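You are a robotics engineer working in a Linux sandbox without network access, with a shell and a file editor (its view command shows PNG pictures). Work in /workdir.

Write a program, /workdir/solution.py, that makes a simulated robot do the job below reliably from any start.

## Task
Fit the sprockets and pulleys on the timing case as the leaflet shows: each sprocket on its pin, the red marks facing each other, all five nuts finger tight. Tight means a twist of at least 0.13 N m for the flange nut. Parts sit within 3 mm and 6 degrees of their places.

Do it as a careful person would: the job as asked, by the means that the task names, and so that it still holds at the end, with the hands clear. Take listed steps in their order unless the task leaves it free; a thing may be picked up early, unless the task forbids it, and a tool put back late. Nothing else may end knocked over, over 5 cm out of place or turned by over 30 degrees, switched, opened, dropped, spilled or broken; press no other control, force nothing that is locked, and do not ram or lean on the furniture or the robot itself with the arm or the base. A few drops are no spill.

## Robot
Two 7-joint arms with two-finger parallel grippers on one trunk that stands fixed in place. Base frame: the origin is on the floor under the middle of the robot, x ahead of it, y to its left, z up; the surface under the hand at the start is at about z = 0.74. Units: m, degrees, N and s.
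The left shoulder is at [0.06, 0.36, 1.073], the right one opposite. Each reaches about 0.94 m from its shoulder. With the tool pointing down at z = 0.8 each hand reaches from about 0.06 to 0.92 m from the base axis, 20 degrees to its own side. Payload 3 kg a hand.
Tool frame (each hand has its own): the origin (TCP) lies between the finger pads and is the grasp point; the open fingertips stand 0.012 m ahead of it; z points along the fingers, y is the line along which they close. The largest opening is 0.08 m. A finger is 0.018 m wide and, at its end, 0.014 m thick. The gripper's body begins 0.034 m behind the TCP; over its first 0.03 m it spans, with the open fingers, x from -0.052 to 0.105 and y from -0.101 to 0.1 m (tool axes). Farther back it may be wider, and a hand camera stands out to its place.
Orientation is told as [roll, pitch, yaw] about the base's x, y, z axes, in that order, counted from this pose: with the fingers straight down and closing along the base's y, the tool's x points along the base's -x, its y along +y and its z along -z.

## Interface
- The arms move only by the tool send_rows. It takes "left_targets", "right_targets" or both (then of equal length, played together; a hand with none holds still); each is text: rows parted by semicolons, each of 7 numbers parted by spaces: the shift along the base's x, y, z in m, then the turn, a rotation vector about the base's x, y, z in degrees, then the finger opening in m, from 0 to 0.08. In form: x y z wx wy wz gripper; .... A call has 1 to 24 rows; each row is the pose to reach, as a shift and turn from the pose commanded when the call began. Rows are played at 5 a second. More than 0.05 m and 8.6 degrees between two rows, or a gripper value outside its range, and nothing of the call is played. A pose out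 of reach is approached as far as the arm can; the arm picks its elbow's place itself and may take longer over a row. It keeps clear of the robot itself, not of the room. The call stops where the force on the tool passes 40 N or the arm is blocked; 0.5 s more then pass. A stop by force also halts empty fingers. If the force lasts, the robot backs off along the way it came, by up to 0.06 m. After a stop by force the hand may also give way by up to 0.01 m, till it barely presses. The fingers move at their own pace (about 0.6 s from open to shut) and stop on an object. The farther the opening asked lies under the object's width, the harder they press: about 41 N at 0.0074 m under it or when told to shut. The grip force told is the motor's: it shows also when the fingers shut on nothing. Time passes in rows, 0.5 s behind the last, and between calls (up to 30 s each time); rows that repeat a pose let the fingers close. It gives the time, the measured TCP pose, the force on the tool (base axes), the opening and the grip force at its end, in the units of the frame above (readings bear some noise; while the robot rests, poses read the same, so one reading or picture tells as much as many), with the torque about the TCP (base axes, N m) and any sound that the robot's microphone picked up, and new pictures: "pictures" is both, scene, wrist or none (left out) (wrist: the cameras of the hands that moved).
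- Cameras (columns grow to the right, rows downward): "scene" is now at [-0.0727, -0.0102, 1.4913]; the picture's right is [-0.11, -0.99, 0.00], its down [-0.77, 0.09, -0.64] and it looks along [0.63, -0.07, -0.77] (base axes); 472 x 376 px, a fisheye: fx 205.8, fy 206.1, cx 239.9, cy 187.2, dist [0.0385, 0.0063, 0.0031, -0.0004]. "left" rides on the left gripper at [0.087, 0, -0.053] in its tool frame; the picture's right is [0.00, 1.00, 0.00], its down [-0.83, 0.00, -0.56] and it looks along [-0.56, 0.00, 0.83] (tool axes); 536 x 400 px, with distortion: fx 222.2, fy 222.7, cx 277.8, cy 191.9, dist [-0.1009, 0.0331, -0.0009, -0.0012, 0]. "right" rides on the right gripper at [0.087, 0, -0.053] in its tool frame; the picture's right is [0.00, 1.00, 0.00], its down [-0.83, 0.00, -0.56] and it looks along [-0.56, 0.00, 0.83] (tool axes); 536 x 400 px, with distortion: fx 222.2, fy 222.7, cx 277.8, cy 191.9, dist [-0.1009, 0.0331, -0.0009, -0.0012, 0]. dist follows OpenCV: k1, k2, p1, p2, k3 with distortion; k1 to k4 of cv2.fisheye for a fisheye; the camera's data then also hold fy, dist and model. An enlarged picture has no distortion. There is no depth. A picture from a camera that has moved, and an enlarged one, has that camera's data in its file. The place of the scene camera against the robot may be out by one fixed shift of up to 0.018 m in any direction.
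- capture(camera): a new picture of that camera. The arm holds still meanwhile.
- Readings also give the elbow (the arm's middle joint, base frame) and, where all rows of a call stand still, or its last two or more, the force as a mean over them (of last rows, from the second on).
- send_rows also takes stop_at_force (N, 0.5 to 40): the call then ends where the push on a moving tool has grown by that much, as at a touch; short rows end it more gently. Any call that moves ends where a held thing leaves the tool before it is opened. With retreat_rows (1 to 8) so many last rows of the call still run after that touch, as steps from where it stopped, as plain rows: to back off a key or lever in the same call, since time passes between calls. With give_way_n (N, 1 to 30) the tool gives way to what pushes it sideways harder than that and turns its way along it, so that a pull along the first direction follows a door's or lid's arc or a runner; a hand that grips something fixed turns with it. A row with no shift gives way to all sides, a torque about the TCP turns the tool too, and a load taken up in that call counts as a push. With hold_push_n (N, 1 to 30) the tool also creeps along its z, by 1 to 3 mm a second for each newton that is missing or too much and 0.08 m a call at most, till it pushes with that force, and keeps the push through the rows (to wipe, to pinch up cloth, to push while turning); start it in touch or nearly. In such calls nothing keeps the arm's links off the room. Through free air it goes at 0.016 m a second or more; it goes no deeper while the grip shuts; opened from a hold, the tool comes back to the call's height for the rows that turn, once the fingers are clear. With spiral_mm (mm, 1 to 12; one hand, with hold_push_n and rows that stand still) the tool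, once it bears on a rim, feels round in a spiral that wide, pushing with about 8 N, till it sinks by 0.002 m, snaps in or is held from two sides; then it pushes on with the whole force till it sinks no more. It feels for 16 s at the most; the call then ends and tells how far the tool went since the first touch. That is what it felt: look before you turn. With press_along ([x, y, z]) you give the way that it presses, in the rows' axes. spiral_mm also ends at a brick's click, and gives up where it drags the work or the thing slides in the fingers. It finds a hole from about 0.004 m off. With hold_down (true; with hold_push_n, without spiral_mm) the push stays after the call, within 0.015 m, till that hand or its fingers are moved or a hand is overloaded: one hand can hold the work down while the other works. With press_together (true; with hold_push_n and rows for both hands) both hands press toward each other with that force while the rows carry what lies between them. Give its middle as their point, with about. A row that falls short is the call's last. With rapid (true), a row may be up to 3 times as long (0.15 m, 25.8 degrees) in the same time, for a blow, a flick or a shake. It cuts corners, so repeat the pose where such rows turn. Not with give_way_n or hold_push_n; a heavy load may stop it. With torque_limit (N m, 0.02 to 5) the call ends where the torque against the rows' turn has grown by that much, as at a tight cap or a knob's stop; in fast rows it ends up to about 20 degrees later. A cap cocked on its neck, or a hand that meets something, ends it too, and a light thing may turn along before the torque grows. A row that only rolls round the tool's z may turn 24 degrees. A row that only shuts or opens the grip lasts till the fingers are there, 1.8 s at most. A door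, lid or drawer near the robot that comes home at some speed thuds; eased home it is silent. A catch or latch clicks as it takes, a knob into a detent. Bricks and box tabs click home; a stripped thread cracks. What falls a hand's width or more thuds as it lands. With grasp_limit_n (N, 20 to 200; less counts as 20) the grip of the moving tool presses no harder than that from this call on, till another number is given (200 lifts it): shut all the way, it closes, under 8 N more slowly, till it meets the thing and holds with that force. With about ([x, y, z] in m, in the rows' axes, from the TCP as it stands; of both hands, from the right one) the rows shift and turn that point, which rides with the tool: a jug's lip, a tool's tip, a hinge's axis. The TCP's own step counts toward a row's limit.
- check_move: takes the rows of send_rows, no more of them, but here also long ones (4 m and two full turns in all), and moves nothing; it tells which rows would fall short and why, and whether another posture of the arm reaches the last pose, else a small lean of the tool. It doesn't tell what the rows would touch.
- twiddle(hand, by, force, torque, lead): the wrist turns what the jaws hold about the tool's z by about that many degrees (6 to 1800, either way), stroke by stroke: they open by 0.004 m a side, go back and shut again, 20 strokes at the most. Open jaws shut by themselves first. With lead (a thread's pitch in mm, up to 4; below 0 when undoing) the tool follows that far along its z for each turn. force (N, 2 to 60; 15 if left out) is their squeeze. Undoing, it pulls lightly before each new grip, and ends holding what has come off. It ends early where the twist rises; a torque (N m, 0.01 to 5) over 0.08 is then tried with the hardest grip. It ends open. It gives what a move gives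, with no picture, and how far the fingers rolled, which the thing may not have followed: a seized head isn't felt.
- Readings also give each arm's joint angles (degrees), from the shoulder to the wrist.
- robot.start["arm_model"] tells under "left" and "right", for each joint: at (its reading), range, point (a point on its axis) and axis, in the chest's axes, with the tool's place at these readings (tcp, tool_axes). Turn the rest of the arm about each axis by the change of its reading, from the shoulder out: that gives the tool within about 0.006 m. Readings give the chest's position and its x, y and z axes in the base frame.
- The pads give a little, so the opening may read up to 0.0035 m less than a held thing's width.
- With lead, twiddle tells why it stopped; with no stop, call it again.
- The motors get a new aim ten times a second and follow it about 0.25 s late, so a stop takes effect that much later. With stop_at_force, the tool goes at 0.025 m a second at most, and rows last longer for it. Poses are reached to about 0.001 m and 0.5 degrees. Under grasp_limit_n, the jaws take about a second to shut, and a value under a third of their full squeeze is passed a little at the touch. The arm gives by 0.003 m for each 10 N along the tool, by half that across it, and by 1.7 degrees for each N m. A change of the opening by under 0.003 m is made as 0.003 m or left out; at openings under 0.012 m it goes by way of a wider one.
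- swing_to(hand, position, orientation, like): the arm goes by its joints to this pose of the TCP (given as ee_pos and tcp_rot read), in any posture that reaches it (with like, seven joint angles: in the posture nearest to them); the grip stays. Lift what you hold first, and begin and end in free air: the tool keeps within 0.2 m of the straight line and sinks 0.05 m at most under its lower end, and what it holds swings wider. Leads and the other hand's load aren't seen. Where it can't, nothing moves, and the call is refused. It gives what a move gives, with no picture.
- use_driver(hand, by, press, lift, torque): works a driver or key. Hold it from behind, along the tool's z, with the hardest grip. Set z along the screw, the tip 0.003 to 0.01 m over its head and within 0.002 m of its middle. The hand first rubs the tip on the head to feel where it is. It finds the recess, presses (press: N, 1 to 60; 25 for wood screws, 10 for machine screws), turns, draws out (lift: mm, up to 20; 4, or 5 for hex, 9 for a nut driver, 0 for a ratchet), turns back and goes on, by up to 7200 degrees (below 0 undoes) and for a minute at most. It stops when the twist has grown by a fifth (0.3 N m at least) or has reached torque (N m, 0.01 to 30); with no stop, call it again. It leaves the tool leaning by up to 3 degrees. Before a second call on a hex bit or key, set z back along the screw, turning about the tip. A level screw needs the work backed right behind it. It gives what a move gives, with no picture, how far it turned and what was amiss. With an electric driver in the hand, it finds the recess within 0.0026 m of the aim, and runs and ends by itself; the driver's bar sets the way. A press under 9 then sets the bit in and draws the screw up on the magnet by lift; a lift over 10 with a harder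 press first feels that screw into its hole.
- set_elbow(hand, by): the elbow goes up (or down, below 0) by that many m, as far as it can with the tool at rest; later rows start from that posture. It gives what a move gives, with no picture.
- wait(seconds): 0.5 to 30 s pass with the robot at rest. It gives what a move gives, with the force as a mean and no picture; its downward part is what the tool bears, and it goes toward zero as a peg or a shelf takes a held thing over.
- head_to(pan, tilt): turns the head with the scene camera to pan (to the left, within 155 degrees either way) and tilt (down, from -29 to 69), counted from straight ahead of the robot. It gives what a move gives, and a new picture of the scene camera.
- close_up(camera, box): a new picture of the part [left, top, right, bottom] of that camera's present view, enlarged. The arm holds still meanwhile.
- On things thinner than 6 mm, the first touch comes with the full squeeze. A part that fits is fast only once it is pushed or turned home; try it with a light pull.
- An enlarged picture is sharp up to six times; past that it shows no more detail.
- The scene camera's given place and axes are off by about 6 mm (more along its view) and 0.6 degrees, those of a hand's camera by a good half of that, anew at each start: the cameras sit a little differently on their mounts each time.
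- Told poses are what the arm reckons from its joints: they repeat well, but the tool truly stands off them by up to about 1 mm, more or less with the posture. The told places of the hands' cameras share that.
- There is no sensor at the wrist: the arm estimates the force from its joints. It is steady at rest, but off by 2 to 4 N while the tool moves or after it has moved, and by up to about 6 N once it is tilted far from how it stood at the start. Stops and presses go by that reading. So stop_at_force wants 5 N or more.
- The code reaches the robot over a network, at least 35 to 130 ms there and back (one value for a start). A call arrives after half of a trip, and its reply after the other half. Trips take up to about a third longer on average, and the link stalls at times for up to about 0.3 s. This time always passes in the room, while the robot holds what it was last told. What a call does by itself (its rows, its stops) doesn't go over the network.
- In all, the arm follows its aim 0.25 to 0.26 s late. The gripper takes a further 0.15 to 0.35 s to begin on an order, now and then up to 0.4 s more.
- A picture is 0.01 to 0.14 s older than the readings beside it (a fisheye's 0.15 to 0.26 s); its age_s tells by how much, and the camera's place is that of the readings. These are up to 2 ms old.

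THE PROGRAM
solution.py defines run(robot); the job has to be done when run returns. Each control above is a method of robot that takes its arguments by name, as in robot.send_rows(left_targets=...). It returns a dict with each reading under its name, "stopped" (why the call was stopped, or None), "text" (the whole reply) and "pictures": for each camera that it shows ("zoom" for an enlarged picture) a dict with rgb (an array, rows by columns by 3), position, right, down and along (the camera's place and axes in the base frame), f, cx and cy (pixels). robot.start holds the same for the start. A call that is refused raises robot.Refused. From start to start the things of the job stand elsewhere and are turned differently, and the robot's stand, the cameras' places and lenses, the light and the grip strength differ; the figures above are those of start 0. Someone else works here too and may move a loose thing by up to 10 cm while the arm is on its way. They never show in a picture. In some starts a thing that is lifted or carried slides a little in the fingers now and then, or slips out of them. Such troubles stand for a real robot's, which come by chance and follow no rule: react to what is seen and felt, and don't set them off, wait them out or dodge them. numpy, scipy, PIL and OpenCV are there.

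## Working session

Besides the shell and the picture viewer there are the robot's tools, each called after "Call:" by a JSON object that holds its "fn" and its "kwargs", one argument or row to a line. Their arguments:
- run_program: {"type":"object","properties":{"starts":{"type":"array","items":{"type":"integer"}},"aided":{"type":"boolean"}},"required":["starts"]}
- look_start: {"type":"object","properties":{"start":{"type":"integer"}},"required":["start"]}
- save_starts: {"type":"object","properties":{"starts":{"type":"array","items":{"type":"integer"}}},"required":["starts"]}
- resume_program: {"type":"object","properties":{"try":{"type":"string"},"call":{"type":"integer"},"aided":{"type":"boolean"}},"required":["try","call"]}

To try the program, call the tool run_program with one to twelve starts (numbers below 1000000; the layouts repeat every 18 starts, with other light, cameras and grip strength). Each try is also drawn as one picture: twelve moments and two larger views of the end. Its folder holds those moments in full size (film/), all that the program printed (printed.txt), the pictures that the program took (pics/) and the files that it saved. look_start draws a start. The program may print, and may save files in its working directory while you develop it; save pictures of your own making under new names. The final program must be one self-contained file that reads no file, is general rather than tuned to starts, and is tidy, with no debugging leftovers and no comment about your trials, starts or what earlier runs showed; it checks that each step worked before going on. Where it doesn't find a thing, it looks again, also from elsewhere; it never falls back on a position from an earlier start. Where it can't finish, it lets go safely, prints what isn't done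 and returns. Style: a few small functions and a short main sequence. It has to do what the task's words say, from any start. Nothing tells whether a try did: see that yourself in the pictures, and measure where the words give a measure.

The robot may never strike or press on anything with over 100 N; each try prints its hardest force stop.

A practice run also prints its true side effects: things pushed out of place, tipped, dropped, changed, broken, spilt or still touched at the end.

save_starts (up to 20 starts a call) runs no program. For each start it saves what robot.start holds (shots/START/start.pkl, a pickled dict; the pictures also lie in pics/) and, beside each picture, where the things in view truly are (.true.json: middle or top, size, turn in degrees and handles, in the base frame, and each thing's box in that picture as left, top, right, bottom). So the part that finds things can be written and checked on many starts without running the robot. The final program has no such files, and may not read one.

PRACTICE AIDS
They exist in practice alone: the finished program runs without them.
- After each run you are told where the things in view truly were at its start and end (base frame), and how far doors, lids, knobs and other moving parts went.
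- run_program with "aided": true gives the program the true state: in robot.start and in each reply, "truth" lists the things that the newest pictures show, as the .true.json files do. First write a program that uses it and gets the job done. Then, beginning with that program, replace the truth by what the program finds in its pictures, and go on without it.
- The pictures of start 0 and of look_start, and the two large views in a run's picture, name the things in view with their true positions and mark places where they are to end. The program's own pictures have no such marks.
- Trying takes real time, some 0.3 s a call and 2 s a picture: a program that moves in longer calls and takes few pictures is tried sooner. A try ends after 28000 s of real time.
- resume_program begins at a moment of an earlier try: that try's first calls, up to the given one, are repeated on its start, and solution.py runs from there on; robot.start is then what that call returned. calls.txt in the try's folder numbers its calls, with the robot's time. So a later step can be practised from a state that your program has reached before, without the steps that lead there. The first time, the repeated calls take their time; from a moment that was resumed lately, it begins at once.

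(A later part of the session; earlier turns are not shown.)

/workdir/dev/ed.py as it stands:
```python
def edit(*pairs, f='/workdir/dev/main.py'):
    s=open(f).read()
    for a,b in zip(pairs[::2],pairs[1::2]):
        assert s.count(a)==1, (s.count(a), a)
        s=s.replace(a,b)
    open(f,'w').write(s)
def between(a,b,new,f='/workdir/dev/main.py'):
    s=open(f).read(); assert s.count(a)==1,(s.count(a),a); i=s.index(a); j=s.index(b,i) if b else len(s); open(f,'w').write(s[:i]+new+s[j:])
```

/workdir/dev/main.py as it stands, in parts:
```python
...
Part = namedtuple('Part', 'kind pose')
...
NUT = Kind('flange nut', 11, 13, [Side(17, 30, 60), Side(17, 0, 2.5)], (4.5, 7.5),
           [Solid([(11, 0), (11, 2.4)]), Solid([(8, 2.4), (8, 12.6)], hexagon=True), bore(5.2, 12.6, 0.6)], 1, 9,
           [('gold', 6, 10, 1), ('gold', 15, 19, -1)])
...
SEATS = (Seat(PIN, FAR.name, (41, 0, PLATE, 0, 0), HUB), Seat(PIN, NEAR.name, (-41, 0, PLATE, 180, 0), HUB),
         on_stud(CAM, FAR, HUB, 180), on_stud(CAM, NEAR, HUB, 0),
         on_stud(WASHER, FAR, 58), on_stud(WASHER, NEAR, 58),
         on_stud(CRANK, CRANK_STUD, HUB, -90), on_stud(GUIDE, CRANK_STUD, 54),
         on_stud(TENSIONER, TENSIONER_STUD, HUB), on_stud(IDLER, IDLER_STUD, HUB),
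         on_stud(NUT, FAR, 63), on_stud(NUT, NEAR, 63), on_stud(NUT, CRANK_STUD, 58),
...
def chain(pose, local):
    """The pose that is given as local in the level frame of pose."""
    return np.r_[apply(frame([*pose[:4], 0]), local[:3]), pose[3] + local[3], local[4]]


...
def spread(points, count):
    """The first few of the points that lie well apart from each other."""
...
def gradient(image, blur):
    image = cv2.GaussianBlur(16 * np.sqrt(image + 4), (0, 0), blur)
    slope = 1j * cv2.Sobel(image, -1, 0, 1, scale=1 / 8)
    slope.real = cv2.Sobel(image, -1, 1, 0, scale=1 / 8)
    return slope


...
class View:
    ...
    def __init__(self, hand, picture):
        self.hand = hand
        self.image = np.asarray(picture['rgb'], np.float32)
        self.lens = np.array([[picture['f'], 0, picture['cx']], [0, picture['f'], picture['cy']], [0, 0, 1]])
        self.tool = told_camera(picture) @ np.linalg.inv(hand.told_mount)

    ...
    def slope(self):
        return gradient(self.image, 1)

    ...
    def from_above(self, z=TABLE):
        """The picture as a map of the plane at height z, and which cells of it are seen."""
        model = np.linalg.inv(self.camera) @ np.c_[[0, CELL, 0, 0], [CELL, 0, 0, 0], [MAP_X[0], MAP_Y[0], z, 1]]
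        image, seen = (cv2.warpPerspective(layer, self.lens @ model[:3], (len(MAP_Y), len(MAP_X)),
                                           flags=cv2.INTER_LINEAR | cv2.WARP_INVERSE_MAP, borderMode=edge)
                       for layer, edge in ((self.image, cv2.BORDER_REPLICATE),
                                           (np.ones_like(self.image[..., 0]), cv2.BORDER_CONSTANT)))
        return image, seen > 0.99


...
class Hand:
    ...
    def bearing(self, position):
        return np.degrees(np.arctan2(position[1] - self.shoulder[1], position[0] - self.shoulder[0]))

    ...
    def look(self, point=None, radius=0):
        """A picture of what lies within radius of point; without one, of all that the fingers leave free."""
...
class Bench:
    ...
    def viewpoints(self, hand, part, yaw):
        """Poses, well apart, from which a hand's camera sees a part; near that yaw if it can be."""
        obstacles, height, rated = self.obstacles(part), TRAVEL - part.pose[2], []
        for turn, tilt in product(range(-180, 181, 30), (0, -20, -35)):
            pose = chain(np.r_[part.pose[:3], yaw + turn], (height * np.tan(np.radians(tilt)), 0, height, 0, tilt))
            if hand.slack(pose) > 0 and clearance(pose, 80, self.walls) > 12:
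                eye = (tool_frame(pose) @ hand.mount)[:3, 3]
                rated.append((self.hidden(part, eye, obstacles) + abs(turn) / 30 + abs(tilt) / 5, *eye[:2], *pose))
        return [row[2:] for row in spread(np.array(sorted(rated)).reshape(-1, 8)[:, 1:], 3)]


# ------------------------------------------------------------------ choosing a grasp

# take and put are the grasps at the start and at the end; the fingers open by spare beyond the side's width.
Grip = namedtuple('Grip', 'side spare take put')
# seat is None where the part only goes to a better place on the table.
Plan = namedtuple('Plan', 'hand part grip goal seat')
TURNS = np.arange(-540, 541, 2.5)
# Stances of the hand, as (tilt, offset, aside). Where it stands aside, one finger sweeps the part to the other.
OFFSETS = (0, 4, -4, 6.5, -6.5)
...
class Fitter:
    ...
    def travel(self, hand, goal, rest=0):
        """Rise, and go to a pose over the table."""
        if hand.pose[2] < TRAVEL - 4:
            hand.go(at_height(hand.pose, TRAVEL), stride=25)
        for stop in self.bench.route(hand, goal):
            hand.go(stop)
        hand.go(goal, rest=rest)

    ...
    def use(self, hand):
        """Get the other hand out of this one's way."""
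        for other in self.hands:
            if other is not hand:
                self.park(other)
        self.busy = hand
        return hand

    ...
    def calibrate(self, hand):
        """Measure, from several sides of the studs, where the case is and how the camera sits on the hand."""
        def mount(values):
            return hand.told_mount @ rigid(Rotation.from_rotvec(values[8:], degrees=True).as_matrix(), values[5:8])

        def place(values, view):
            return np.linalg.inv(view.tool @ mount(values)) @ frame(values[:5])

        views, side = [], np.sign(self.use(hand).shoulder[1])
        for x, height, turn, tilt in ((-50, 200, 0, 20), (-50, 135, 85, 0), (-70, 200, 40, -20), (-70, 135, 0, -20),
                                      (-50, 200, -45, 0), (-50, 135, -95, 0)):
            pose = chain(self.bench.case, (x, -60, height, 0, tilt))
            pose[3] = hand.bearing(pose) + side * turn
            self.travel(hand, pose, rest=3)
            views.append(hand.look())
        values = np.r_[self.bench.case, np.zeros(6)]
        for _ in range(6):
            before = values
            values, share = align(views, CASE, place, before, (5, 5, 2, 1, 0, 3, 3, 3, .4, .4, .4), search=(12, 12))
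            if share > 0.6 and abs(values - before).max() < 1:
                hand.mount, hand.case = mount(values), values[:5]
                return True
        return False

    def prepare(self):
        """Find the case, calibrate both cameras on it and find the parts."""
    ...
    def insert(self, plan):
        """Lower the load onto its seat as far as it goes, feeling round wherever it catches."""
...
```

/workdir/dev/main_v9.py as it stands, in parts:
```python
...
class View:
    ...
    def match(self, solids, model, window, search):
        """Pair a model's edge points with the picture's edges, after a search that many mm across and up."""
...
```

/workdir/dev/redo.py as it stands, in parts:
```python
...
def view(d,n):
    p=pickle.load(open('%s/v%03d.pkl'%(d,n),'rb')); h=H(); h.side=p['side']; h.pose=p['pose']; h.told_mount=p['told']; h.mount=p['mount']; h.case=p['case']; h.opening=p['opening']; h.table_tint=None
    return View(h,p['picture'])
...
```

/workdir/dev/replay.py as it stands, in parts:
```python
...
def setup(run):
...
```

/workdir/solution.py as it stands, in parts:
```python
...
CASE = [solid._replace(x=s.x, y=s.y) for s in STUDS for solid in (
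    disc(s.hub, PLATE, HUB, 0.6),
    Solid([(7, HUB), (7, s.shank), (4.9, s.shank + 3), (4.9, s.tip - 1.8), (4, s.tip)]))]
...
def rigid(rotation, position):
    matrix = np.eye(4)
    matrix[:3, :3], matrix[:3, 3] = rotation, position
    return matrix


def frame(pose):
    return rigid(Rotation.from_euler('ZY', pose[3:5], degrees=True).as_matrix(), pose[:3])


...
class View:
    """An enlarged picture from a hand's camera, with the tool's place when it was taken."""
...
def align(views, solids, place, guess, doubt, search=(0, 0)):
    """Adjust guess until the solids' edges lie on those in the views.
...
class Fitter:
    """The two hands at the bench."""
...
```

```bash
cd /workdir; cp dev/main_v9.py solution.py; ls runs/047_start247; cd dev; cat > calstudy.py <<'EOF'
import sys,pickle,glob; from main import *
np.set_printoptions(precision=2,suppress=True,linewidth=220)
class Stub:
    class Refused(Exception): pass
def load(run):
    d=pickle.load(open('/workdir/runs/%s/cal_data.pkl'%run,'rb'))
    r=Stub(); r.start=d['start']; F=Fitter(r); H={h.side:h for h in F.hands}
    for s,(m,c) in d['cal'].items(): H[s].mount,H[s].case=m,c
    V=[]
    for tag,side,p in d['log']:
        p=dict(p); p['rgb']=cv2.imdecode(np.frombuffer(p['rgb'],np.uint8),1)
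        V.append((tag,side,View(H[side],p)))
    return F,H,V
def stud_solids(k):
    s=STUDS[k]; return [c for c in CASE if np.hypot(c.x-s.x,c.y-s.y)<1]
def offset(view,k,case):
    v,share=align([view],stud_solids(k),lambda v,w:np.linalg.inv(w.camera)@frame(v),case,(5,5,0,0,0),search=(5,5))
    return (v-case)[:2],share
def cal(hand,views,guess):
    def mount(values): return hand.told_mount @ rigid(Rotation.from_rotvec(values[8:], degrees=True).as_matrix(), values[5:8])
    def place(values, view): return np.linalg.inv(view.tool @ mount(values)) @ frame(values[:5])
    values=np.r_[guess,np.zeros(6)]
    for _ in range(6):
        before=values
        values,share=align(views,CASE,place,before,(5,5,2,1,0,3,3,3,.4,.4,.4),search=(12,12))
        if share>0.6 and abs(values-before).max()<1: break
    hand.mount,hand.case=mount(values),values[:5]
    return share
if __name__=='__main__':
    run=sys.argv[1]; F,H,V=load(run); out=[]
    for side,h in H.items():
        prep=[v for t,s,v in V if s==side and t=='prep'][-6:]
        by={k:[v for t,s,v in V if s==side and t==k] for k in range(5)}
        guess=np.r_[np.round(h.case[:2],-1)+(2,2),740,0,0]
        for name,extra in (('now',[]),('crank1',by[2][:1]),('crank2',by[2][:2]),('crank1+far1',by[2][:1]+by[0][:1]),('each1',[b[0] for b in by.values() if b])):
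            share=cal(h,prep+extra,guess)
            res={k:[offset(v,k,h.case) for v in by[k]] for k in range(5)}
            out.append((run,side,name,h.case.copy(),share,res))
            print(run,side,'%-12s'%name,h.case[:4],round(share,2),' | '.join(' '.join('%.1f'%np.hypot(*o) if s>.4 else '-' for o,s in res[k]) for k in range(5)),flush=True)
    pickle.dump(out,open('/workdir/runs/%s/study.pkl'%run,'wb'))
EOF
time (ls -d ../runs/047_start* | xargs -n1 basename | OMP_NUM_THREADS=1 xargs -P 2 -n1 python calstudy.py | sort -s -k1,2)
```

```text
cal_data.pkl
calls.txt
film
film.png
pics
printed.txt
solution.py
047_start231 left now          [660.91  61.99 741.32  -0.24] 0.79 0.6 0.8 0.3 | 0.6 0.5 0.4 | 1.0 1.1 0.6 | 0.3 0.4 0.3 | 0.7 0.7 0.5
047_start231 left crank1       [660.62  62.19 741.23   0.03] 0.79 0.5 0.4 0.2 | 0.3 0.5 0.2 | 0.2 0.3 0.4 | 0.2 0.3 0.1 | 0.2 0.1 0.2
047_start231 left crank2       [660.59  62.22 741.25   0.05] 0.79 0.5 0.4 0.2 | 0.3 0.5 0.2 | 0.2 0.3 0.4 | 0.2 0.3 0.1 | 0.1 0.1 0.2
047_start231 left crank1+far1  [660.67  62.22 741.14   0.02] 0.78 0.4 0.4 0.2 | 0.4 0.5 0.3 | 0.2 0.3 0.4 | 0.2 0.3 0.0 | 0.1 0.1 0.2
047_start231 left each1        [660.64  62.24 741.17   0.04] 0.78 0.5 0.3 0.2 | 0.3 0.5 0.3 | 0.1 0.2 0.5 | 0.2 0.3 0.0 | 0.1 0.1 0.2
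047_start231 right now          [658.45  62.91 739.99   0.33] 0.76 0.7 1.2 0.5 | 0.7 0.8 0.7 | 1.1 1.1 1.1 | 0.5 0.5 0.7 | 0.7 0.9 0.5
047_start231 right crank1       [658.7   62.72 740.03   0.11] 0.75 0.3 0.8 0.6 | 0.5 0.7 0.6 | 0.3 0.5 0.4 | 0.3 0.3 0.7 | 0.2 0.4 0.1
047_start231 right crank2       [658.75  62.72 740.07   0.04] 0.75 0.2 0.7 0.6 | 0.4 0.6 0.5 | 0.1 0.3 0.3 | 0.3 0.2 0.6 | 0.1 0.3 0.2
047_start231 right crank1+far1  [658.79  62.65 740.06   0.04] 0.76 0.1 0.6 0.5 | 0.4 0.5 0.5 | 0.2 0.4 0.3 | 0.3 0.3 0.6 | 0.1 0.3 0.2
047_start231 right each1        [658.85  62.64 740.14  -0.01] 0.75 0.0 0.4 0.5 | 0.1 0.4 0.4 | 0.2 0.4 0.2 | 0.2 0.3 0.4 | 0.2 0.1 0.2
047_start232 left now          [661.51 161.19 741.95  -0.24] 0.81 0.3 0.5 0.5 | 0.4 0.6 0.5 | 0.6 0.4 0.7 | 0.1 0.3 0.4 | 0.5 0.5 0.5
047_start232 left crank1       [661.36 161.32 741.94  -0.09] 0.81 0.1 0.2 0.2 | 0.2 0.5 0.5 | 0.2 0.1 0.2 | 0.2 0.4 0.4 | 0.2 0.3 0.1
047_start232 left crank2       [661.37 161.32 741.93  -0.09] 0.81 0.1 0.2 0.2 | 0.2 0.4 0.5 | 0.1 0.1 0.2 | 0.2 0.4 0.4 | 0.2 0.3 0.1
047_start232 left crank1+far1  [661.37 161.33 741.9   -0.09] 0.8 0.1 0.2 0.2 | 0.2 0.5 0.5 | 0.1 0.1 0.2 | 0.2 0.4 0.4 | 0.2 0.3 0.1
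047_start232 left each1        [661.33 161.33 741.99  -0.08] 0.79 0.2 0.2 0.2 | 0.1 0.4 0.4 | 0.1 0.1 0.2 | 0.2 0.3 0.4 | 0.1 0.3 0.1
047_start232 right now          [659.05 162.3  740.06  -0.  ] 0.8 0.0 0.2 0.5 | 0.1 0.2 0.5 | 0.4 0.4 0.2 | 0.3 0.2 0.3 | 0.3 0.2 0.2
047_start232 right crank1       [659.1  162.26 740.03  -0.05] 0.8 0.1 0.3 0.6 | 0.0 0.2 0.4 | 0.3 0.4 0.1 | 0.2 0.3 0.2 | 0.3 0.1 0.2
047_start232 right crank2       [659.1  162.29 740.09  -0.06] 0.8 0.1 0.2 0.6 | 0.1 0.2 0.5 | 0.3 0.3 0.1 | 0.3 0.3 0.2 | 0.2 0.1 0.2
047_start232 right crank1+far1  [659.04 162.25 739.96  -0.03] 0.8 0.2 0.2 0.6 | 0.1 0.2 0.5 | 0.3 0.4 0.1 | 0.3 0.3 0.2 | 0.2 0.1 0.2
047_start232 right each1        [659.05 162.27 739.87  -0.02] 0.79 0.1 0.2 0.6 | 0.1 0.2 0.5 | 0.3 0.4 0.1 | 0.2 0.3 0.2 | 0.2 0.2 0.2
047_start233 left now          [610.61 112.71 741.48   0.3 ] 0.78 0.7 0.3 0.7 | 0.6 0.4 0.6 | 0.9 0.8 0.9 | 0.3 0.2 0.3 | 0.6 0.3 0.6
047_start233 left crank1       [610.84 112.53 741.58   0.06] 0.77 0.2 0.2 0.4 | 0.4 0.2 0.6 | 0.2 0.2 0.2 | 0.0 0.2 0.1 | 0.2 0.3 0.1
047_start233 left crank2       [610.84 112.52 741.64   0.05] 0.78 0.2 0.2 0.4 | 0.4 0.2 0.6 | 0.2 0.1 0.2 | 0.1 0.2 0.1 | 0.2 0.3 0.1
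047_start233 left crank1+far1  [610.82 112.51 741.67   0.07] 0.77 0.2 0.2 0.3 | 0.4 0.2 0.6 | 0.2 0.2 0.2 | 0.0 0.3 0.1 | 0.2 0.3 0.1
047_start233 left each1        [610.82 112.5  741.75   0.05] 0.76 0.2 0.2 0.3 | 0.4 0.2 0.5 | 0.1 0.1 0.3 | 0.0 0.3 0.1 | 0.2 0.3 0.1
047_start233 right now          [608.97 113.32 739.8    0.06] 0.82 0.4 0.1 0.2 | 0.3 0.2 0.1 | 0.6 0.4 0.4 | 0.1 0.4 0.3 | 0.2 0.2 0.3
047_start233 right crank1       [609.11 113.21 739.79  -0.06] 0.82 0.3 0.2 0.5 | 0.2 0.1 0.2 | 0.2 0.1 0.0 | 0.2 0.3 0.3 | 0.2 0.2 0.1
047_start233 right crank2       [609.12 113.21 739.83  -0.07] 0.81 0.3 0.2 0.5 | 0.2 0.1 0.2 | 0.2 0.1 0.0 | 0.2 0.3 0.3 | 0.2 0.3 0.1
047_start233 right crank1+far1  [609.03 113.2  739.97  -0.03] 0.81 0.2 0.2 0.5 | 0.3 0.2 0.3 | 0.2 0.1 0.1 | 0.3 0.3 0.2 | 0.2 0.3 0.1
047_start233 right each1        [609.03 113.2  739.99  -0.02] 0.81 0.2 0.2 0.4 | 0.2 0.2 0.2 | 0.2 0.1 0.2 | 0.2 0.3 0.2 | 0.2 0.3 0.0
047_start234 left now          [709.42  13.51 740.86  -0.05] 0.8 0.4 0.3 0.4 | 0.0 0.3 0.2 | 0.5 0.4 0.2 | 0.1 0.1 0.4 | 0.2 0.3 0.3
047_start234 left crank1       [709.38  13.55 740.73  -0.  ] 0.79 0.4 0.3 0.5 | 0.1 0.4 0.2 | 0.4 0.4 0.3 | 0.1 0.0 0.4 | 0.1 0.4 0.5
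047_start234 left crank2       [709.37  13.57 740.8    0.03] 0.79 0.4 0.3 0.5 | 0.1 0.4 0.3 | 0.5 0.3 0.3 | 0.1 0.0 0.3 | 0.2 0.3 0.5
047_start234 left crank1+far1  [709.38  13.61 740.67   0.02] 0.79 0.3 0.4 0.5 | 0.1 0.4 0.3 | 0.4 0.4 0.4 | 0.1 0.1 0.3 | 0.2 0.4 0.7
047_start234 left each1        [709.4   13.58 740.74  -0.01] 0.79 0.3 0.4 0.5 | 0.1 0.4 0.2 | 0.3 0.5 0.4 | 0.0 0.1 0.3 | 0.1 0.4 0.5
047_start234 right now          [711.04  13.39 739.96  -0.36] 0.77 0.8 0.7 0.8 | 0.4 0.5 0.8 | 1.3 1.4 1.1 | 0.7 0.6 0.3 | 0.6 1.0 0.8
047_start234 right crank1       [710.84  13.52 739.93  -0.18] 0.76 0.4 0.3 0.4 | 0.2 0.3 0.6 | 0.7 0.9 0.6 | 0.5 0.4 0.2 | 0.3 0.6 0.4
047_start234 right crank2       [710.65  13.66 739.96   0.01] 0.76 0.1 0.1 0.0 | 0.1 0.1 0.4 | 0.2 0.4 0.1 | 0.3 0.2 0.1 | 0.3 0.2 0.1
047_start234 right crank1+far1  [710.63  13.62 740.04  -0.02] 0.76 0.1 0.2 0.1 | 0.2 0.1 0.4 | 0.3 0.5 0.3 | 0.4 0.4 0.1 | 0.2 0.3 0.1
047_start234 right each1        [710.62  13.65 740.01  -0.  ] 0.76 0.1 0.1 0.0 | 0.2 0.1 0.4 | 0.2 0.4 0.2 | 0.3 0.3 0.1 | 0.3 0.2 0.1
047_start237 left now          [610.66 213.72 740.82  -0.  ] 0.75 0.3 0.2 0.2 | 0.4 0.5 0.3 | 0.1 0.2 0.1 | 0.3 0.2 0.2 | 0.2 0.2 0.2
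047_start237 left crank1       [610.62 213.74 740.88   0.02] 0.74 0.3 0.3 0.2 | 0.4 0.5 0.3 | 0.1 0.2 0.2 | 0.3 0.2 0.2 | 0.2 0.1 0.2
047_start237 left crank2       [610.64 213.7  740.93  -0.01] 0.74 0.3 0.3 0.1 | 0.4 0.5 0.3 | 0.1 0.1 0.1 | 0.3 0.2 0.2 | 0.2 0.2 0.2
047_start237 left crank1+far1  [610.59 213.7  740.97   0.02] 0.74 0.3 0.3 0.1 | 0.3 0.5 0.3 | 0.2 0.2 0.1 | 0.2 0.2 0.1 | 0.2 0.2 0.2
047_start237 left each1        [610.61 213.68 741.03  -0.01] 0.74 0.2 0.2 0.0 | 0.3 0.4 0.2 | 0.2 0.2 0.1 | 0.2 0.2 0.1 | 0.1 0.2 0.0
047_start237 right now          [610.08 212.2  739.75  -0.05] 0.84 0.2 0.2 0.8 | 0.1 0.3 0.1 | 0.4 0.1 0.2 | 0.3 0.2 0.2 | 0.1 0.1 0.1
047_start237 right crank1       [610.01 212.26 739.73   0.02] 0.83 0.3 0.1 0.7 | 0.2 0.2 0.1 | 0.2 0.3 0.1 | 0.2 0.3 0.2 | 0.1 0.1 0.1
047_start237 right crank2       [610.03 212.26 739.8   -0.03] 0.83 0.2 0.2 0.7 | 0.1 0.2 0.2 | 0.3 0.1 0.1 | 0.2 0.2 0.2 | 0.1 0.2 0.1
047_start237 right crank1+far1  [610.03 212.21 739.58  -0.  ] 0.83 0.1 0.0 0.9 | 0.2 0.2 0.1 | 0.2 0.2 0.0 | 0.2 0.2 0.2 | 0.1 0.1 0.1
047_start237 right each1        [610.03 212.22 739.62  -0.01] 0.83 0.2 0.1 0.8 | 0.2 0.2 0.1 | 0.3 0.2 0.0 | 0.2 0.2 0.2 | 0.1 0.1 0.1
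047_start239 left now          [609.07  63.66 740.52   0.03] 0.79 0.3 0.1 0.3 | 0.2 0.2 0.2 | 0.3 0.3 0.1 | 0.4 0.2 0.2 | 0.3 0.3 0.2
047_start239 left crank1       [609.12  63.62 740.56  -0.03] 0.79 0.4 0.2 0.2 | 0.2 0.1 0.3 | 0.1 0.1 0.1 | 0.3 0.2 0.1 | 0.3 0.3 0.2
047_start239 left crank2       [609.13  63.6  740.57  -0.04] 0.79 0.4 0.2 0.2 | 0.2 0.2 0.3 | 0.1 0.1 0.1 | 0.3 0.2 0.1 | 0.3 0.4 0.2
047_start239 left crank1+far1  [609.05  63.71 740.61   0.03] 0.78 0.2 0.0 0.4 | 0.3 0.2 0.4 | 0.3 0.3 0.2 | 0.3 0.1 0.2 | 0.3 0.2 0.3
047_start239 left each1        [609.06  63.69 740.74  -0.02] 0.78 0.3 0.0 0.4 | 0.3 0.2 0.4 | 0.1 0.2 0.0 | 0.2 0.1 0.2 | 0.2 0.2 0.2
047_start239 right now          [610.61  63.43 738.77  -0.2 ] 0.81 0.6 0.5 0.3 | 0.4 0.2 0.7 | 0.5 1.0 0.8 | 0.2 0.4 0.1 | 0.7 0.6 0.3
047_start239 right crank1       [610.49  63.52 738.73  -0.09] 0.81 0.3 0.4 0.2 | 0.3 0.2 0.6 | 0.2 0.7 0.5 | 0.2 0.2 0.1 | 0.4 0.4 0.1
047_start239 right crank2       [610.42  63.58 738.76  -0.  ] 0.8 0.1 0.4 0.2 | 0.2 0.3 0.5 | 0.1 0.3 0.4 | 0.1 0.1 0.1 | 0.3 0.2 0.3
047_start239 right crank1+far1  [610.41  63.57 738.73  -0.04] 0.8 0.2 0.4 0.2 | 0.2 0.3 0.5 | 0.0 0.5 0.4 | 0.1 0.2 0.0 | 0.3 0.3 0.2
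047_start239 right each1        [610.34  63.61 738.8    0.02] 0.8 0.1 0.5 0.2 | 0.2 0.4 0.5 | 0.1 0.4 0.4 | 0.1 0.2 0.1 | 0.3 0.3 0.3
047_start244 left now          [658.   165.88 740.44   0.37] 0.72 1.9 2.4 1.1 | 0.8 1.4 0.1 | 2.2 2.4 1.3 | 1.1 1.2 0.6 | 2.4 2.6 1.9
047_start244 left crank1       [658.23 165.43 740.91   0.19] 0.69 1.2 1.5 0.7 | 0.4 0.8 0.1 | 1.3 1.5 0.6 | 0.6 0.6 0.3 | 1.5 1.6 1.3
047_start244 left crank2       [658.29 164.9  741.74   0.03] 0.68 0.2 0.3 0.1 | 0.5 0.3 0.5 | 0.1 0.2 0.5 | 0.5 0.4 0.5 | 0.3 0.3 0.7
047_start244 left crank1+far1  [658.18 164.96 741.81   0.1 ] 0.67 0.2 0.3 0.3 | 0.7 0.4 0.8 | 0.1 0.3 0.6 | 0.6 0.6 0.6 | 0.4 0.2 1.0
047_start244 left each1        [658.32 164.95 741.78  -0.04] 0.68 0.2 0.4 0.1 | 0.4 0.1 0.5 | 0.2 0.2 0.7 | 0.4 0.3 0.6 | 0.3 0.2 0.6
047_start244 right now          [660.86 165.12 740.74   0.15] 0.79 0.5 0.6 1.4 | 0.1 0.4 0.1 | 0.4 0.6 0.4 | 0.4 0.2 0.2 | 0.5 0.4 0.6
047_start244 right crank1       [660.96 165.04 740.76   0.06] 0.8 0.4 0.5 1.2 | 0.2 0.5 0.2 | 0.1 0.3 0.1 | 0.3 0.1 0.2 | 0.3 0.1 0.3
047_start244 right crank2       [661.01 165.   740.77   0.  ] 0.79 0.5 0.5 1.1 | 0.2 0.5 0.3 | 0.2 0.1 0.0 | 0.3 0.1 0.2 | 0.3 0.1 0.2
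047_start244 right crank1+far1  [660.92 165.06 740.69   0.09] 0.78 0.3 0.5 1.1 | 0.0 0.4 0.2 | 0.1 0.3 0.2 | 0.3 0.1 0.3 | 0.3 0.2 0.3
047_start244 right each1        [660.96 165.04 740.67   0.05] 0.78 0.3 0.4 1.0 | 0.1 0.5 0.2 | 0.1 0.3 0.1 | 0.2 0.0 0.3 | 0.2 0.1 0.2
047_start245 left now          [610.26 162.48 741.12   0.08] 0.78 0.5 0.2 0.2 | 0.6 0.3 0.5 | 0.3 0.3 0.3 | 0.1 0.1 0.2 | 0.2 0.2 0.4
047_start245 left crank1       [610.31 162.41 741.25   0.01] 0.77 0.3 0.2 0.2 | 0.6 0.3 0.4 | 0.1 0.1 0.5 | 0.1 0.2 0.2 | 0.1 0.3 0.3
047_start245 left crank2       [610.31 162.4  741.25   0.01] 0.77 0.3 0.2 0.2 | 0.5 0.3 0.4 | 0.1 0.1 0.5 | 0.1 0.1 0.2 | 0.1 0.3 0.3
047_start245 left crank1+far1  [610.33 162.4  741.24  -0.  ] 0.77 0.3 0.1 0.2 | 0.5 0.3 0.4 | 0.1 0.1 0.5 | 0.1 0.1 0.2 | 0.1 0.2 0.3
047_start245 left each1        [610.3  162.41 741.26   0.02] 0.76 0.3 0.1 0.3 | 0.5 0.3 0.4 | 0.2 0.2 0.5 | 0.0 0.1 0.2 | 0.1 0.2 0.3
047_start245 right now          [608.86 163.42 739.57  -0.  ] 0.77 0.1 0.0 0.5 | 0.2 0.1 0.2 | 0.1 0.1 0.2 | 0.1 0.2 0.3 | 0.2 0.1 0.1
047_start245 right crank1       [608.84 163.44 739.56   0.03] 0.78 0.2 0.1 0.5 | 0.3 0.1 0.2 | 0.0 0.1 0.2 | 0.1 0.2 0.3 | 0.2 0.2 0.1
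047_start245 right crank2       [608.84 163.46 739.58   0.02] 0.77 0.1 0.1 0.5 | 0.3 0.1 0.2 | 0.0 0.1 0.2 | 0.1 0.2 0.3 | 0.2 0.2 0.1
047_start245 right crank1+far1  [608.86 163.43 739.56   0.01] 0.77 0.1 0.1 0.5 | 0.3 0.1 0.2 | 0.1 0.1 0.2 | 0.1 0.2 0.3 | 0.2 0.2 0.1
047_start245 right each1        [608.88 163.42 739.56  -0.01] 0.77 0.1 0.1 0.6 | 0.2 0.1 0.2 | 0.1 0.1 0.2 | 0.1 0.2 0.3 | 0.2 0.1 0.1
047_start246 left now          [661.01 -37.09 741.19  -0.16] 0.8 0.4 0.3 0.2 | 0.2 0.2 0.2 | 0.8 0.8 0.6 | 0.3 0.2 0.5 | 0.5 0.9 1.2
047_start246 left crank1       [660.94 -37.03 741.27  -0.08] 0.8 0.3 0.2 0.4 | 0.1 0.2 0.2 | 0.6 0.4 0.5 | 0.2 0.2 0.4 | 0.4 0.7 1.3
047_start246 left crank2       [660.93 -37.01 741.35  -0.06] 0.79 0.3 0.1 0.4 | 0.1 0.1 0.2 | 0.5 0.3 0.4 | 0.2 0.2 0.4 | 0.4 0.5 1.3
047_start246 left crank1+far1  [660.97 -36.99 741.19  -0.08] 0.8 0.3 0.1 0.4 | 0.2 0.1 0.2 | 0.6 0.4 0.5 | 0.2 0.2 0.4 | 0.5 0.6 1.4
047_start246 left each1        [660.94 -37.01 741.28  -0.07] 0.79 0.3 0.1 0.3 | 0.2 0.1 0.1 | 0.5 0.3 0.4 | 0.1 0.2 0.4 | 0.4 0.5 1.3
047_start246 right now          [659.18 -38.22 739.07  -0.12] 0.81 0.3 0.4 0.5 | 0.4 0.3 0.3 | 0.7 0.5 0.6 | 0.3 0.1 0.2 | 0.4 0.5 0.6
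047_start246 right crank1       [659.06 -38.11 739.08  -0.01] 0.8 0.2 0.2 0.2 | 0.3 0.3 0.1 | 0.4 0.2 0.3 | 0.2 0.2 0.2 | 0.2 0.2 0.3
047_start246 right crank2       [659.02 -38.08 739.11   0.02] 0.8 0.2 0.1 0.1 | 0.2 0.3 0.1 | 0.3 0.1 0.3 | 0.2 0.2 0.3 | 0.1 0.1 0.3
047_start246 right crank1+far1  [659.07 -38.13 739.08  -0.02] 0.8 0.1 0.2 0.2 | 0.3 0.2 0.1 | 0.4 0.2 0.3 | 0.2 0.1 0.2 | 0.2 0.2 0.3
047_start246 right each1        [659.02 -38.08 739.08   0.02] 0.8 0.2 0.2 0.1 | 0.3 0.3 0.1 | 0.3 0.1 0.2 | 0.1 0.2 0.3 | 0.1 0.1 0.2
047_start247 left now          [659.05 163.02 740.77   0.26] 0.8 0.7 0.8 0.6 | 0.4 0.3 0.6 | 1.0 1.1 0.8 | 0.4 0.2 0.4 | 0.5 0.7 0.7
047_start247 left crank1       [659.31 162.78 740.96  -0.03] 0.8 0.2 0.4 0.1 | 0.3 0.1 0.4 | 0.2 0.2 0.3 | 0.0 0.2 0.2 | 0.2 0.2 0.1
047_start247 left crank2       [659.32 162.74 741.03  -0.06] 0.8 0.2 0.4 0.1 | 0.4 0.2 0.4 | 0.1 0.1 0.3 | 0.0 0.2 0.2 | 0.2 0.2 0.2
047_start247 left crank1+far1  [659.36 162.78 740.89  -0.05] 0.79 0.1 0.3 0.1 | 0.3 0.1 0.4 | 0.1 0.2 0.3 | 0.1 0.1 0.2 | 0.2 0.3 0.2
047_start247 left each1        [659.31 162.79 740.9   -0.02] 0.78 0.2 0.4 0.1 | 0.3 0.1 0.4 | 0.2 0.3 0.3 | 0.1 0.1 0.1 | 0.2 0.2 0.2
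047_start247 right now          [661.08 165.05 740.5    0.72] 0.8 2.3 2.3 3.6 | 1.0 0.5 1.4 | 2.9 2.8 2.7 | 1.5 1.7 1.1 | 3.0 2.7 2.9
047_start247 right crank1       [661.16 165.   740.5    0.65] 0.77 2.1 2.2 3.5 | 1.0 0.6 1.3 | 2.6 2.6 2.5 | 1.4 1.6 1.0 | 2.9 2.5 2.7
047_start247 right crank2       [662.02 164.1  740.59  -0.09] 0.75 0.6 0.7 1.3 | 0.8 0.6 0.7 | 0.2 0.1 0.4 | 0.6 0.8 0.6 | 0.7 0.4 0.7
047_start247 right crank1+far1  [661.84 164.2  739.83   0.05] 0.74 0.3 0.8 1.2 | 0.6 0.4 0.6 | 0.6 0.4 0.7 | 0.8 0.8 0.7 | 0.9 0.7 0.9
047_start247 right each1        [661.93 164.08 739.95  -0.03] 0.75 0.1 0.7 0.6 | 0.2 0.4 0.3 | 0.0 0.2 0.2 | 0.4 0.5 0.4 | 0.5 0.7 0.4
real	2m31.073s
user	4m51.421s
sys	0m4.911s
```

```bash
cd /workdir/dev; python - <<'EOF'
from ed import *
edit('''        """Measure, from several sides of the studs, where the case is and how the camera sits on the hand."""
''','''        """Measure where the case is and how the camera sits on the hand."""
''',
'''        views, side = [], np.sign(self.use(hand).shoulder[1])
        for x, height, turn, tilt in ((-50, 200, 0, 20), (-50, 135, 85, 0), (-70, 200, 40, -20), (-70, 135, 0, -20),
                                      (-50, 200, -45, 0), (-50, 135, -95, 0)):
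            pose = chain(self.bench.case, (x, -60, height, 0, tilt))
            pose[3] = hand.bearing(pose) + side * turn
            self.travel(hand, pose, rest=3)
            views.append(hand.look())
        values = np.r_[self.bench.case, np.zeros(6)]
''','''        views, values = [], np.r_[self.bench.case, np.zeros(6)]
        for pose in self.bench.case_viewpoints(self.use(hand)):
            with suppress(OutOfReach):
                self.travel(hand, pose, rest=3)
            views.append(hand.look())
''',
'''        return [row[2:] for row in spread(np.array(sorted(rated)).reshape(-1, 8)[:, 1:], 3)]
''','''        return [row[2:] for row in spread(np.array(sorted(rated)).reshape(-1, 8)[:, 1:], 3)]

    def case_viewpoints(self, hand):
        """Poses all round one spot, which show how the camera sits; then over each stud, which show the case's turn."""
        for x, height, turn, tilt in ((-50, 200, 0, 20), (-50, 135, 85, 0), (-70, 200, 40, -20), (-70, 135, 0, -20),
                                      (-50, 200, -45, 0), (-50, 135, -95, 0)):
            pose = chain(self.case, (x, -60, height, 0, tilt))
            yield np.r_[pose[:3], hand.bearing(pose) + np.sign(hand.shoulder[1]) * turn, tilt]
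        for pose in (chain(self.case, seat.pose) for seat in SEATS if seat.kind is NUT):
            yield from self.viewpoints(hand, Part(NUT, pose), hand.bearing(pose))[:1]
''')
EOF
diff main_v9.py main.py; python -m pyflakes main.py; awk 'length>120' main.py
cat > /tmp/conv.py <<'EOF'
import sys; sys.path.insert(0,'/workdir/dev')
from calstudy import *
run=sys.argv[1]; F,H,V=load(run); rng=np.random.default_rng(1)
for side,h in H.items():
    prep=[v for t,s,v in V if s==side and t=='prep'][-6:]
    by={k:[v for t,s,v in V if s==side and t==k] for k in range(5)}
    base=h.case.copy(); R=[]
    for trial in range(4):
        guess=np.r_[base[:2]+rng.uniform(-5,5,2),740,(-1.3,1.3,-.6,.6)[trial],0]
        share=cal(h,prep+[b[0] for b in by.values() if b],guess)
        R.append(np.r_[h.case[:4],share])
    worst=max(np.hypot(*offset(v,k,h.case)[0]) for k in range(5) for v in by[k])
    R=np.array(R); print(run,side,'spread',np.ptp(R,axis=0),'yaw',R[:,3],'share',R[:,4].min().round(2),'worst',round(worst,1),flush=True)
EOF
time (ls -d ../runs/047_start* | xargs -n1 basename | OMP_NUM_THREADS=1 xargs -P 2 -n1 python /tmp/conv.py | sort -s -k1,2)
```

```text
859a860,868
>     def case_viewpoints(self, hand):
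>         """Poses all round one spot, which show how the camera sits; then over each stud, which show the case's turn."""
>         for x, height, turn, tilt in ((-50, 200, 0, 20), (-50, 135, 85, 0), (-70, 200, 40, -20), (-70, 135, 0, -20),
>                                       (-50, 200, -45, 0), (-50, 135, -95, 0)):
>             pose = chain(self.case, (x, -60, height, 0, tilt))
>             yield np.r_[pose[:3], hand.bearing(pose) + np.sign(hand.shoulder[1]) * turn, tilt]
>         for pose in (chain(self.case, seat.pose) for seat in SEATS if seat.kind is NUT):
>             yield from self.viewpoints(hand, Part(NUT, pose), hand.bearing(pose))[:1]
> 
1021c1030
<         """Measure, from several sides of the studs, where the case is and how the camera sits on the hand."""
---
>         """Measure where the case is and how the camera sits on the hand."""
1028,1033c1037,1040
<         views, side = [], np.sign(self.use(hand).shoulder[1])
<         for x, height, turn, tilt in ((-50, 200, 0, 20), (-50, 135, 85, 0), (-70, 200, 40, -20), (-70, 135, 0, -20),
<                                       (-50, 200, -45, 0), (-50, 135, -95, 0)):
<             pose = chain(self.bench.case, (x, -60, height, 0, tilt))
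<             pose[3] = hand.bearing(pose) + side * turn
<             self.travel(hand, pose, rest=3)
---
>         views, values = [], np.r_[self.bench.case, np.zeros(6)]
>         for pose in self.bench.case_viewpoints(self.use(hand)):
>             with suppress(OutOfReach):
>                 self.travel(hand, pose, rest=3)
1035d1041
<         values = np.r_[self.bench.case, np.zeros(6)]
047_start231 left spread [0. 0. 0. 0. 0.] yaw [0.04 0.04 0.04 0.04] share 0.78 worst 0.5
047_start231 right spread [0.   0.   0.02 0.   0.  ] yaw [-0.01 -0.   -0.01 -0.01] share 0.75 worst 0.5
047_start232 left spread [0. 0. 0. 0. 0.] yaw [-0.08 -0.08 -0.08 -0.08] share 0.79 worst 0.4
047_start232 right spread [0. 0. 0. 0. 0.] yaw [-0.02 -0.02 -0.02 -0.02] share 0.79 worst 0.6
047_start233 left spread [0.   0.   0.01 0.   0.  ] yaw [0.05 0.05 0.05 0.05] share 0.76 worst 0.5
047_start233 right spread [0. 0. 0. 0. 0.] yaw [-0.02 -0.02 -0.02 -0.02] share 0.81 worst 0.4
047_start234 left spread [0. 0. 0. 0. 0.] yaw [-0.01 -0.01 -0.01 -0.01] share 0.79 worst 0.5
047_start234 right spread [0.   0.   0.01 0.   0.  ] yaw [-0. -0. -0. -0.] share 0.76 worst 0.4
047_start237 left spread [0.   0.   0.01 0.   0.  ] yaw [-0.01 -0.   -0.   -0.01] share 0.73 worst 0.4
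047_start237 right spread [0. 0. 0. 0. 0.] yaw [-0.01 -0.01 -0.01 -0.01] share 0.83 worst 0.8
047_start239 left spread [0.   0.   0.01 0.   0.  ] yaw [-0.02 -0.02 -0.02 -0.02] share 0.78 worst 0.4
047_start239 right spread [0. 0. 0. 0. 0.] yaw [0.02 0.02 0.02 0.02] share 0.8 worst 0.5
047_start244 left spread [0.01 0.   0.03 0.   0.  ] yaw [-0.04 -0.04 -0.04 -0.04] share 0.68 worst 0.7
047_start244 right spread [0.   0.   0.01 0.   0.  ] yaw [0.05 0.05 0.05 0.05] share 0.78 worst 1.0
047_start245 left spread [0. 0. 0. 0. 0.] yaw [0.02 0.02 0.02 0.02] share 0.76 worst 0.5
047_start245 right spread [0. 0. 0. 0. 0.] yaw [-0.01 -0.01 -0.01 -0.01] share 0.77 worst 0.5
047_start246 left spread [0.   0.   0.01 0.   0.  ] yaw [-0.07 -0.07 -0.07 -0.07] share 0.79 worst 1.3
047_start246 right spread [0. 0. 0. 0. 0.] yaw [0.02 0.02 0.02 0.02] share 0.8 worst 0.3
047_start247 left spread [0.   0.   0.01 0.   0.  ] yaw [-0.02 -0.01 -0.01 -0.02] share 0.78 worst 0.4
047_start247 right spread [0.   0.   0.02 0.   0.  ] yaw [-0.03 -0.03 -0.03 -0.03] share 0.75 worst 0.7
python3.13: No module named pyflakes

real	2m18.206s
user	4m27.088s
sys	0m3.961s
```

```bash
cd /workdir/dev; cat > /tmp/wrong.py <<'EOF'
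import sys; sys.path.insert(0,'/workdir/dev')
from calstudy import *
run=sys.argv[1]; F,H,V=load(run); rng=np.random.default_rng(1)
for side,h in H.items():
    prep=[v for t,s,v in V if s==side and t=='prep'][-6:]
    by={k:[v for t,s,v in V if s==side and t==k] for k in range(5)}
    base=h.case.copy(); R=[]
    for off in ((30,0,0,0,0),(0,0,0,12,0),(-114,0,0,0,0),(0,18,0,-4,0)):
        share=cal(h,prep+[b[0] for b in by.values() if b],base+off)
        R.append('%.2f (%.0f mm %.1f deg)'%(share,np.hypot(*(h.case-base)[:2]),h.case[3]))
    print(run,side,R,flush=True)
EOF
time (echo 047_start244 047_start247 047_start237 047_start233 | xargs -n1 | OMP_NUM_THREADS=1 xargs -P 2 -n1 python /tmp/wrong.py | sort -s -k1,2)
cat > /tmp/mem.py <<'EOF'
import sys,resource; sys.path.insert(0,'/workdir/dev')
import pickle; from main import *
import main
class Stub:
    class Refused(Exception): pass
d=pickle.load(open('/workdir/runs/047_start247/cal_data.pkl','rb'))
r=Stub(); r.start=d['start']; F=Fitter(r)
F.travel=lambda *a,**k:None; F.park=lambda h:None
rss=lambda: resource.getrusage(resource.RUSAGE_SELF).ru_maxrss//1024
for h in F.hands:
    L=[(t,p) for t,s,p in d['log'] if s==h.side]
    P=[p for t,p in L if t=='prep']+[next(p for t,p in L if t==k) for k in range(5)]
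    it=iter(P)
    def look(h=h,it=it):
        p=dict(next(it)); p['rgb']=cv2.imdecode(np.frombuffer(p['rgb'],np.uint8),1); return View(h,p)
    h.look=look; h.go=lambda *a,**k:None
c=F.calibrate
def cc(h):
    print('before',rss()); import time; t=time.process_time(); x=c(h); print('after',rss(),x,time.process_time()-t); return x
F.calibrate=cc
print('start',rss()); F.prepare(); print('end',rss(),len(F.bench.loose),F.bench.case)
EOF
python /tmp/mem.py
```

```text
047_start233 left ['0.76 (0 mm 0.1 deg)', '0.27 (13 mm 13.5 deg)', '0.26 (114 mm -0.9 deg)', '0.76 (0 mm 0.1 deg)']
047_start233 right ['0.81 (0 mm -0.0 deg)', '0.30 (10 mm 10.6 deg)', '0.28 (114 mm -1.4 deg)', '0.81 (0 mm -0.0 deg)']
047_start237 left ['0.73 (0 mm -0.0 deg)', '0.27 (9 mm 8.9 deg)', '0.27 (114 mm -0.7 deg)', '0.74 (0 mm -0.0 deg)']
047_start237 right ['0.83 (0 mm -0.0 deg)', '0.28 (4 mm 4.8 deg)', '0.28 (114 mm 0.8 deg)', '0.83 (0 mm -0.0 deg)']
047_start244 left ['0.68 (1 mm -0.0 deg)', '0.26 (12 mm 13.4 deg)', '0.28 (114 mm -0.7 deg)', '0.68 (1 mm -0.0 deg)']
047_start244 right ['0.78 (0 mm 0.0 deg)', '0.28 (11 mm 11.0 deg)', '0.29 (114 mm 0.5 deg)', '0.78 (0 mm 0.0 deg)']
047_start247 left ['0.78 (0 mm -0.0 deg)', '0.28 (13 mm 13.3 deg)', '0.27 (114 mm -0.5 deg)', '0.78 (0 mm -0.0 deg)']
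047_start247 right ['0.75 (1 mm -0.0 deg)', '0.27 (12 mm 13.1 deg)', '0.26 (114 mm -0.4 deg)', '0.75 (1 mm -0.0 deg)']
start 107
before 206
after 258 True 9.115115728
before 258
after 258 True 8.806388456999999
end 258 15 [ 6.60619643e+02  1.63430409e+02  7.40426590e+02 -2.42251211e-02
  0.00000000e+00]
real	2m15.450s
user	4m21.851s
sys	0m2.377s
```

```bash
cd /workdir/dev; cat > /tmp/shares.py <<'EOF'
import sys; sys.path.insert(0,'/workdir/dev')
import importlib.util
spec=importlib.util.spec_from_file_location('main','/workdir/dev/main_v9.py'); m=importlib.util.module_from_spec(spec); sys.modules['main']=m; spec.loader.exec_module(m)
from replay import *
for run in sys.argv[1:]:
  try:
    F=setup(run); N=F.N; out=[]
    for h,ns in ((F.H['right'],N[8:14]),(F.H['left'],N[14:20])):
        W=[]
        for n in ns:
            w=F.view(h.side,n); W.append(w.match(CASE,np.linalg.inv(w.camera)@frame(h.case),1.5,np.array((0,0)))[3]>0)
        out.append(round(float(np.concatenate(W).mean()),2))
    print(min(out),run,out,[round(float(h.case[3]),2) for h in F.hands],flush=True)
  except Exception as e: print('9 err',run,repr(e)[:80])
EOF
time (ls -d ../runs/04[0-5]_start* | xargs -n1 basename | OMP_NUM_THREADS=1 timeout 520 xargs -P 2 -n4 python /tmp/shares.py | sort -n | head -60)
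```

```text
0.73 045_start244 [0.79, 0.73] [0.4, 0.13]
0.74 042_start221 [0.81, 0.74] [-0.04, -0.02]
0.74 044_start235 [0.74, 0.82] [-0.06, 0.18]
0.74 044_start237 [0.84, 0.74] [0.14, 0.05]
0.76 041_start215 [0.81, 0.76] [0.49, 0.06]
0.76 042_start218 [0.82, 0.76] [0.09, -0.07]
0.76 042_start220 [0.76, 0.78] [-0.4, -0.03]
0.76 044_start238 [0.83, 0.76] [0.04, -0.08]
0.77 042_start225 [0.83, 0.77] [0.12, -0.05]
0.77 044_start231 [0.77, 0.79] [-0.22, 0.11]
0.77 044_start233 [0.82, 0.77] [0.31, -0.04]
0.77 044_start234 [0.77, 0.79] [-0.07, -0.4]
0.77 044_start241 [0.77, 0.81] [0.09, 0.05]
0.77 045_start245 [0.77, 0.77] [0.17, -0.11]
0.77 045_start247 [0.77, 0.8] [0.12, 0.69]
0.78 044_start230 [0.78, 0.78] [-0.15, -0.17]
0.79 042_start222 [0.81, 0.79] [0.31, -0.04]
0.79 044_start239 [0.81, 0.79] [0.1, -0.16]
0.79 044_start240 [0.79, 0.81] [-0.08, -0.08]
0.8 041_start217 [0.8, 0.8] [-0.09, -0.35]
0.8 042_start223 [0.8, 0.81] [0.08, -0.03]
0.8 042_start228 [0.82, 0.8] [-0.09, 0.02]
0.8 042_start229 [0.8, 0.81] [-0.11, 0.01]
0.8 044_start232 [0.8, 0.81] [-0.22, -0.05]
0.8 044_start236 [0.8, 0.81] [0.17, 0.23]
0.8 045_start246 [0.8, 0.8] [-0.21, -0.1]
0.81 042_start219 [0.84, 0.81] [-0.01, 0.08]
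0.81 042_start224 [0.81, 0.81] [0.16, 0.11]
0.81 042_start226 [0.81, 0.81] [-0.0, -0.33]
0.82 042_start227 [0.82, 0.82] [0.34, 0.19]
0.82 045_start242 [0.84, 0.82] [0.1, -0.14]
0.82 045_start243 [0.82, 0.83] [-0.1, -0.12]
real	0m19.203s
user	0m33.587s
sys	0m1.734s
```

```bash
cd /workdir/dev; grep -n "\.image" main.py; python - <<'EOF'
from ed import *
edit('''        self.hand = hand
        self.image = np.asarray(picture['rgb'], np.float32)
''','''        self.hand, self.image = hand, np.asarray(picture['rgb'])
''',
'return gradient(self.image, 1)','return gradient(np.float32(self.image), 1)',
'''                       for layer, edge in ((self.image, cv2.BORDER_REPLICATE),
                                           (np.ones_like(self.image[..., 0]), cv2.BORDER_CONSTANT)))''',
'''                       for layer, edge in ((np.float32(self.image), cv2.BORDER_REPLICATE),
                                           (np.ones(self.image.shape[:2], np.float32), cv2.BORDER_CONSTANT)))''',
'if share > 0.6 and abs(values - before).max() < 1:','if share > 0.5 and abs(values - before).max() < 1:')
EOF
python /tmp/mem.py; python -m py_compile main.py; awk 'length>120' main.py; diff main_v9.py main.py | head -80
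```

```text
319:        self.image = np.asarray(picture['rgb'], np.float32)
329:        return gradient(self.image, 1)
347:        shown = np.all((at > 3) & (at < np.subtract(self.image.shape[1::-1], 4)), axis=1)
352:        at = np.clip(np.round(at).astype(int), 0, np.subtract(self.image.shape[1::-1], 1))
384:                       for layer, edge in ((self.image, cv2.BORDER_REPLICATE),
385:                                           (np.ones_like(self.image[..., 0]), cv2.BORDER_CONSTANT)))
start 107
before 183
after 222 True 9.337306766
before 222
after 229 True 6.957744078999999
end 229 15 [ 6.60619643e+02  1.63430409e+02  7.40426590e+02 -2.42251211e-02
  0.00000000e+00]
318,319c318
<         self.hand = hand
<         self.image = np.asarray(picture['rgb'], np.float32)
---
>         self.hand, self.image = hand, np.asarray(picture['rgb'])
329c328
<         return gradient(self.image, 1)
---
>         return gradient(np.float32(self.image), 1)
384,385c383,384
<                        for layer, edge in ((self.image, cv2.BORDER_REPLICATE),
<                                            (np.ones_like(self.image[..., 0]), cv2.BORDER_CONSTANT)))
---
>                        for layer, edge in ((np.float32(self.image), cv2.BORDER_REPLICATE),
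>                                            (np.ones(self.image.shape[:2], np.float32), cv2.BORDER_CONSTANT)))
859a859,867
>     def case_viewpoints(self, hand):
>         """Poses all round one spot, which show how the camera sits; then over each stud, which show the case's turn."""
>         for x, height, turn, tilt in ((-50, 200, 0, 20), (-50, 135, 85, 0), (-70, 200, 40, -20), (-70, 135, 0, -20),
>                                       (-50, 200, -45, 0), (-50, 135, -95, 0)):
>             pose = chain(self.case, (x, -60, height, 0, tilt))
>             yield np.r_[pose[:3], hand.bearing(pose) + np.sign(hand.shoulder[1]) * turn, tilt]
>         for pose in (chain(self.case, seat.pose) for seat in SEATS if seat.kind is NUT):
>             yield from self.viewpoints(hand, Part(NUT, pose), hand.bearing(pose))[:1]
> 
1021c1029
<         """Measure, from several sides of the studs, where the case is and how the camera sits on the hand."""
---
>         """Measure where the case is and how the camera sits on the hand."""
1028,1033c1036,1039
<         views, side = [], np.sign(self.use(hand).shoulder[1])
<         for x, height, turn, tilt in ((-50, 200, 0, 20), (-50, 135, 85, 0), (-70, 200, 40, -20), (-70, 135, 0, -20),
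<                                       (-50, 200, -45, 0), (-50, 135, -95, 0)):
<             pose = chain(self.bench.case, (x, -60, height, 0, tilt))
<             pose[3] = hand.bearing(pose) + side * turn
<             self.travel(hand, pose, rest=3)
---
>         views, values = [], np.r_[self.bench.case, np.zeros(6)]
>         for pose in self.bench.case_viewpoints(self.use(hand)):
>             with suppress(OutOfReach):
>                 self.travel(hand, pose, rest=3)
1035d1040
<         values = np.r_[self.bench.case, np.zeros(6)]
1039c1044
<             if share > 0.6 and abs(values - before).max() < 1:
---
>             if share > 0.5 and abs(values - before).max() < 1:
```

```bash
cd /workdir; cp dev/main.py dev/main_v10.py; cp dev/main.py solution.py; md5sum solution.py
```

```text
11a3ea5e85cffa263a6a05236ba47334  solution.py
```

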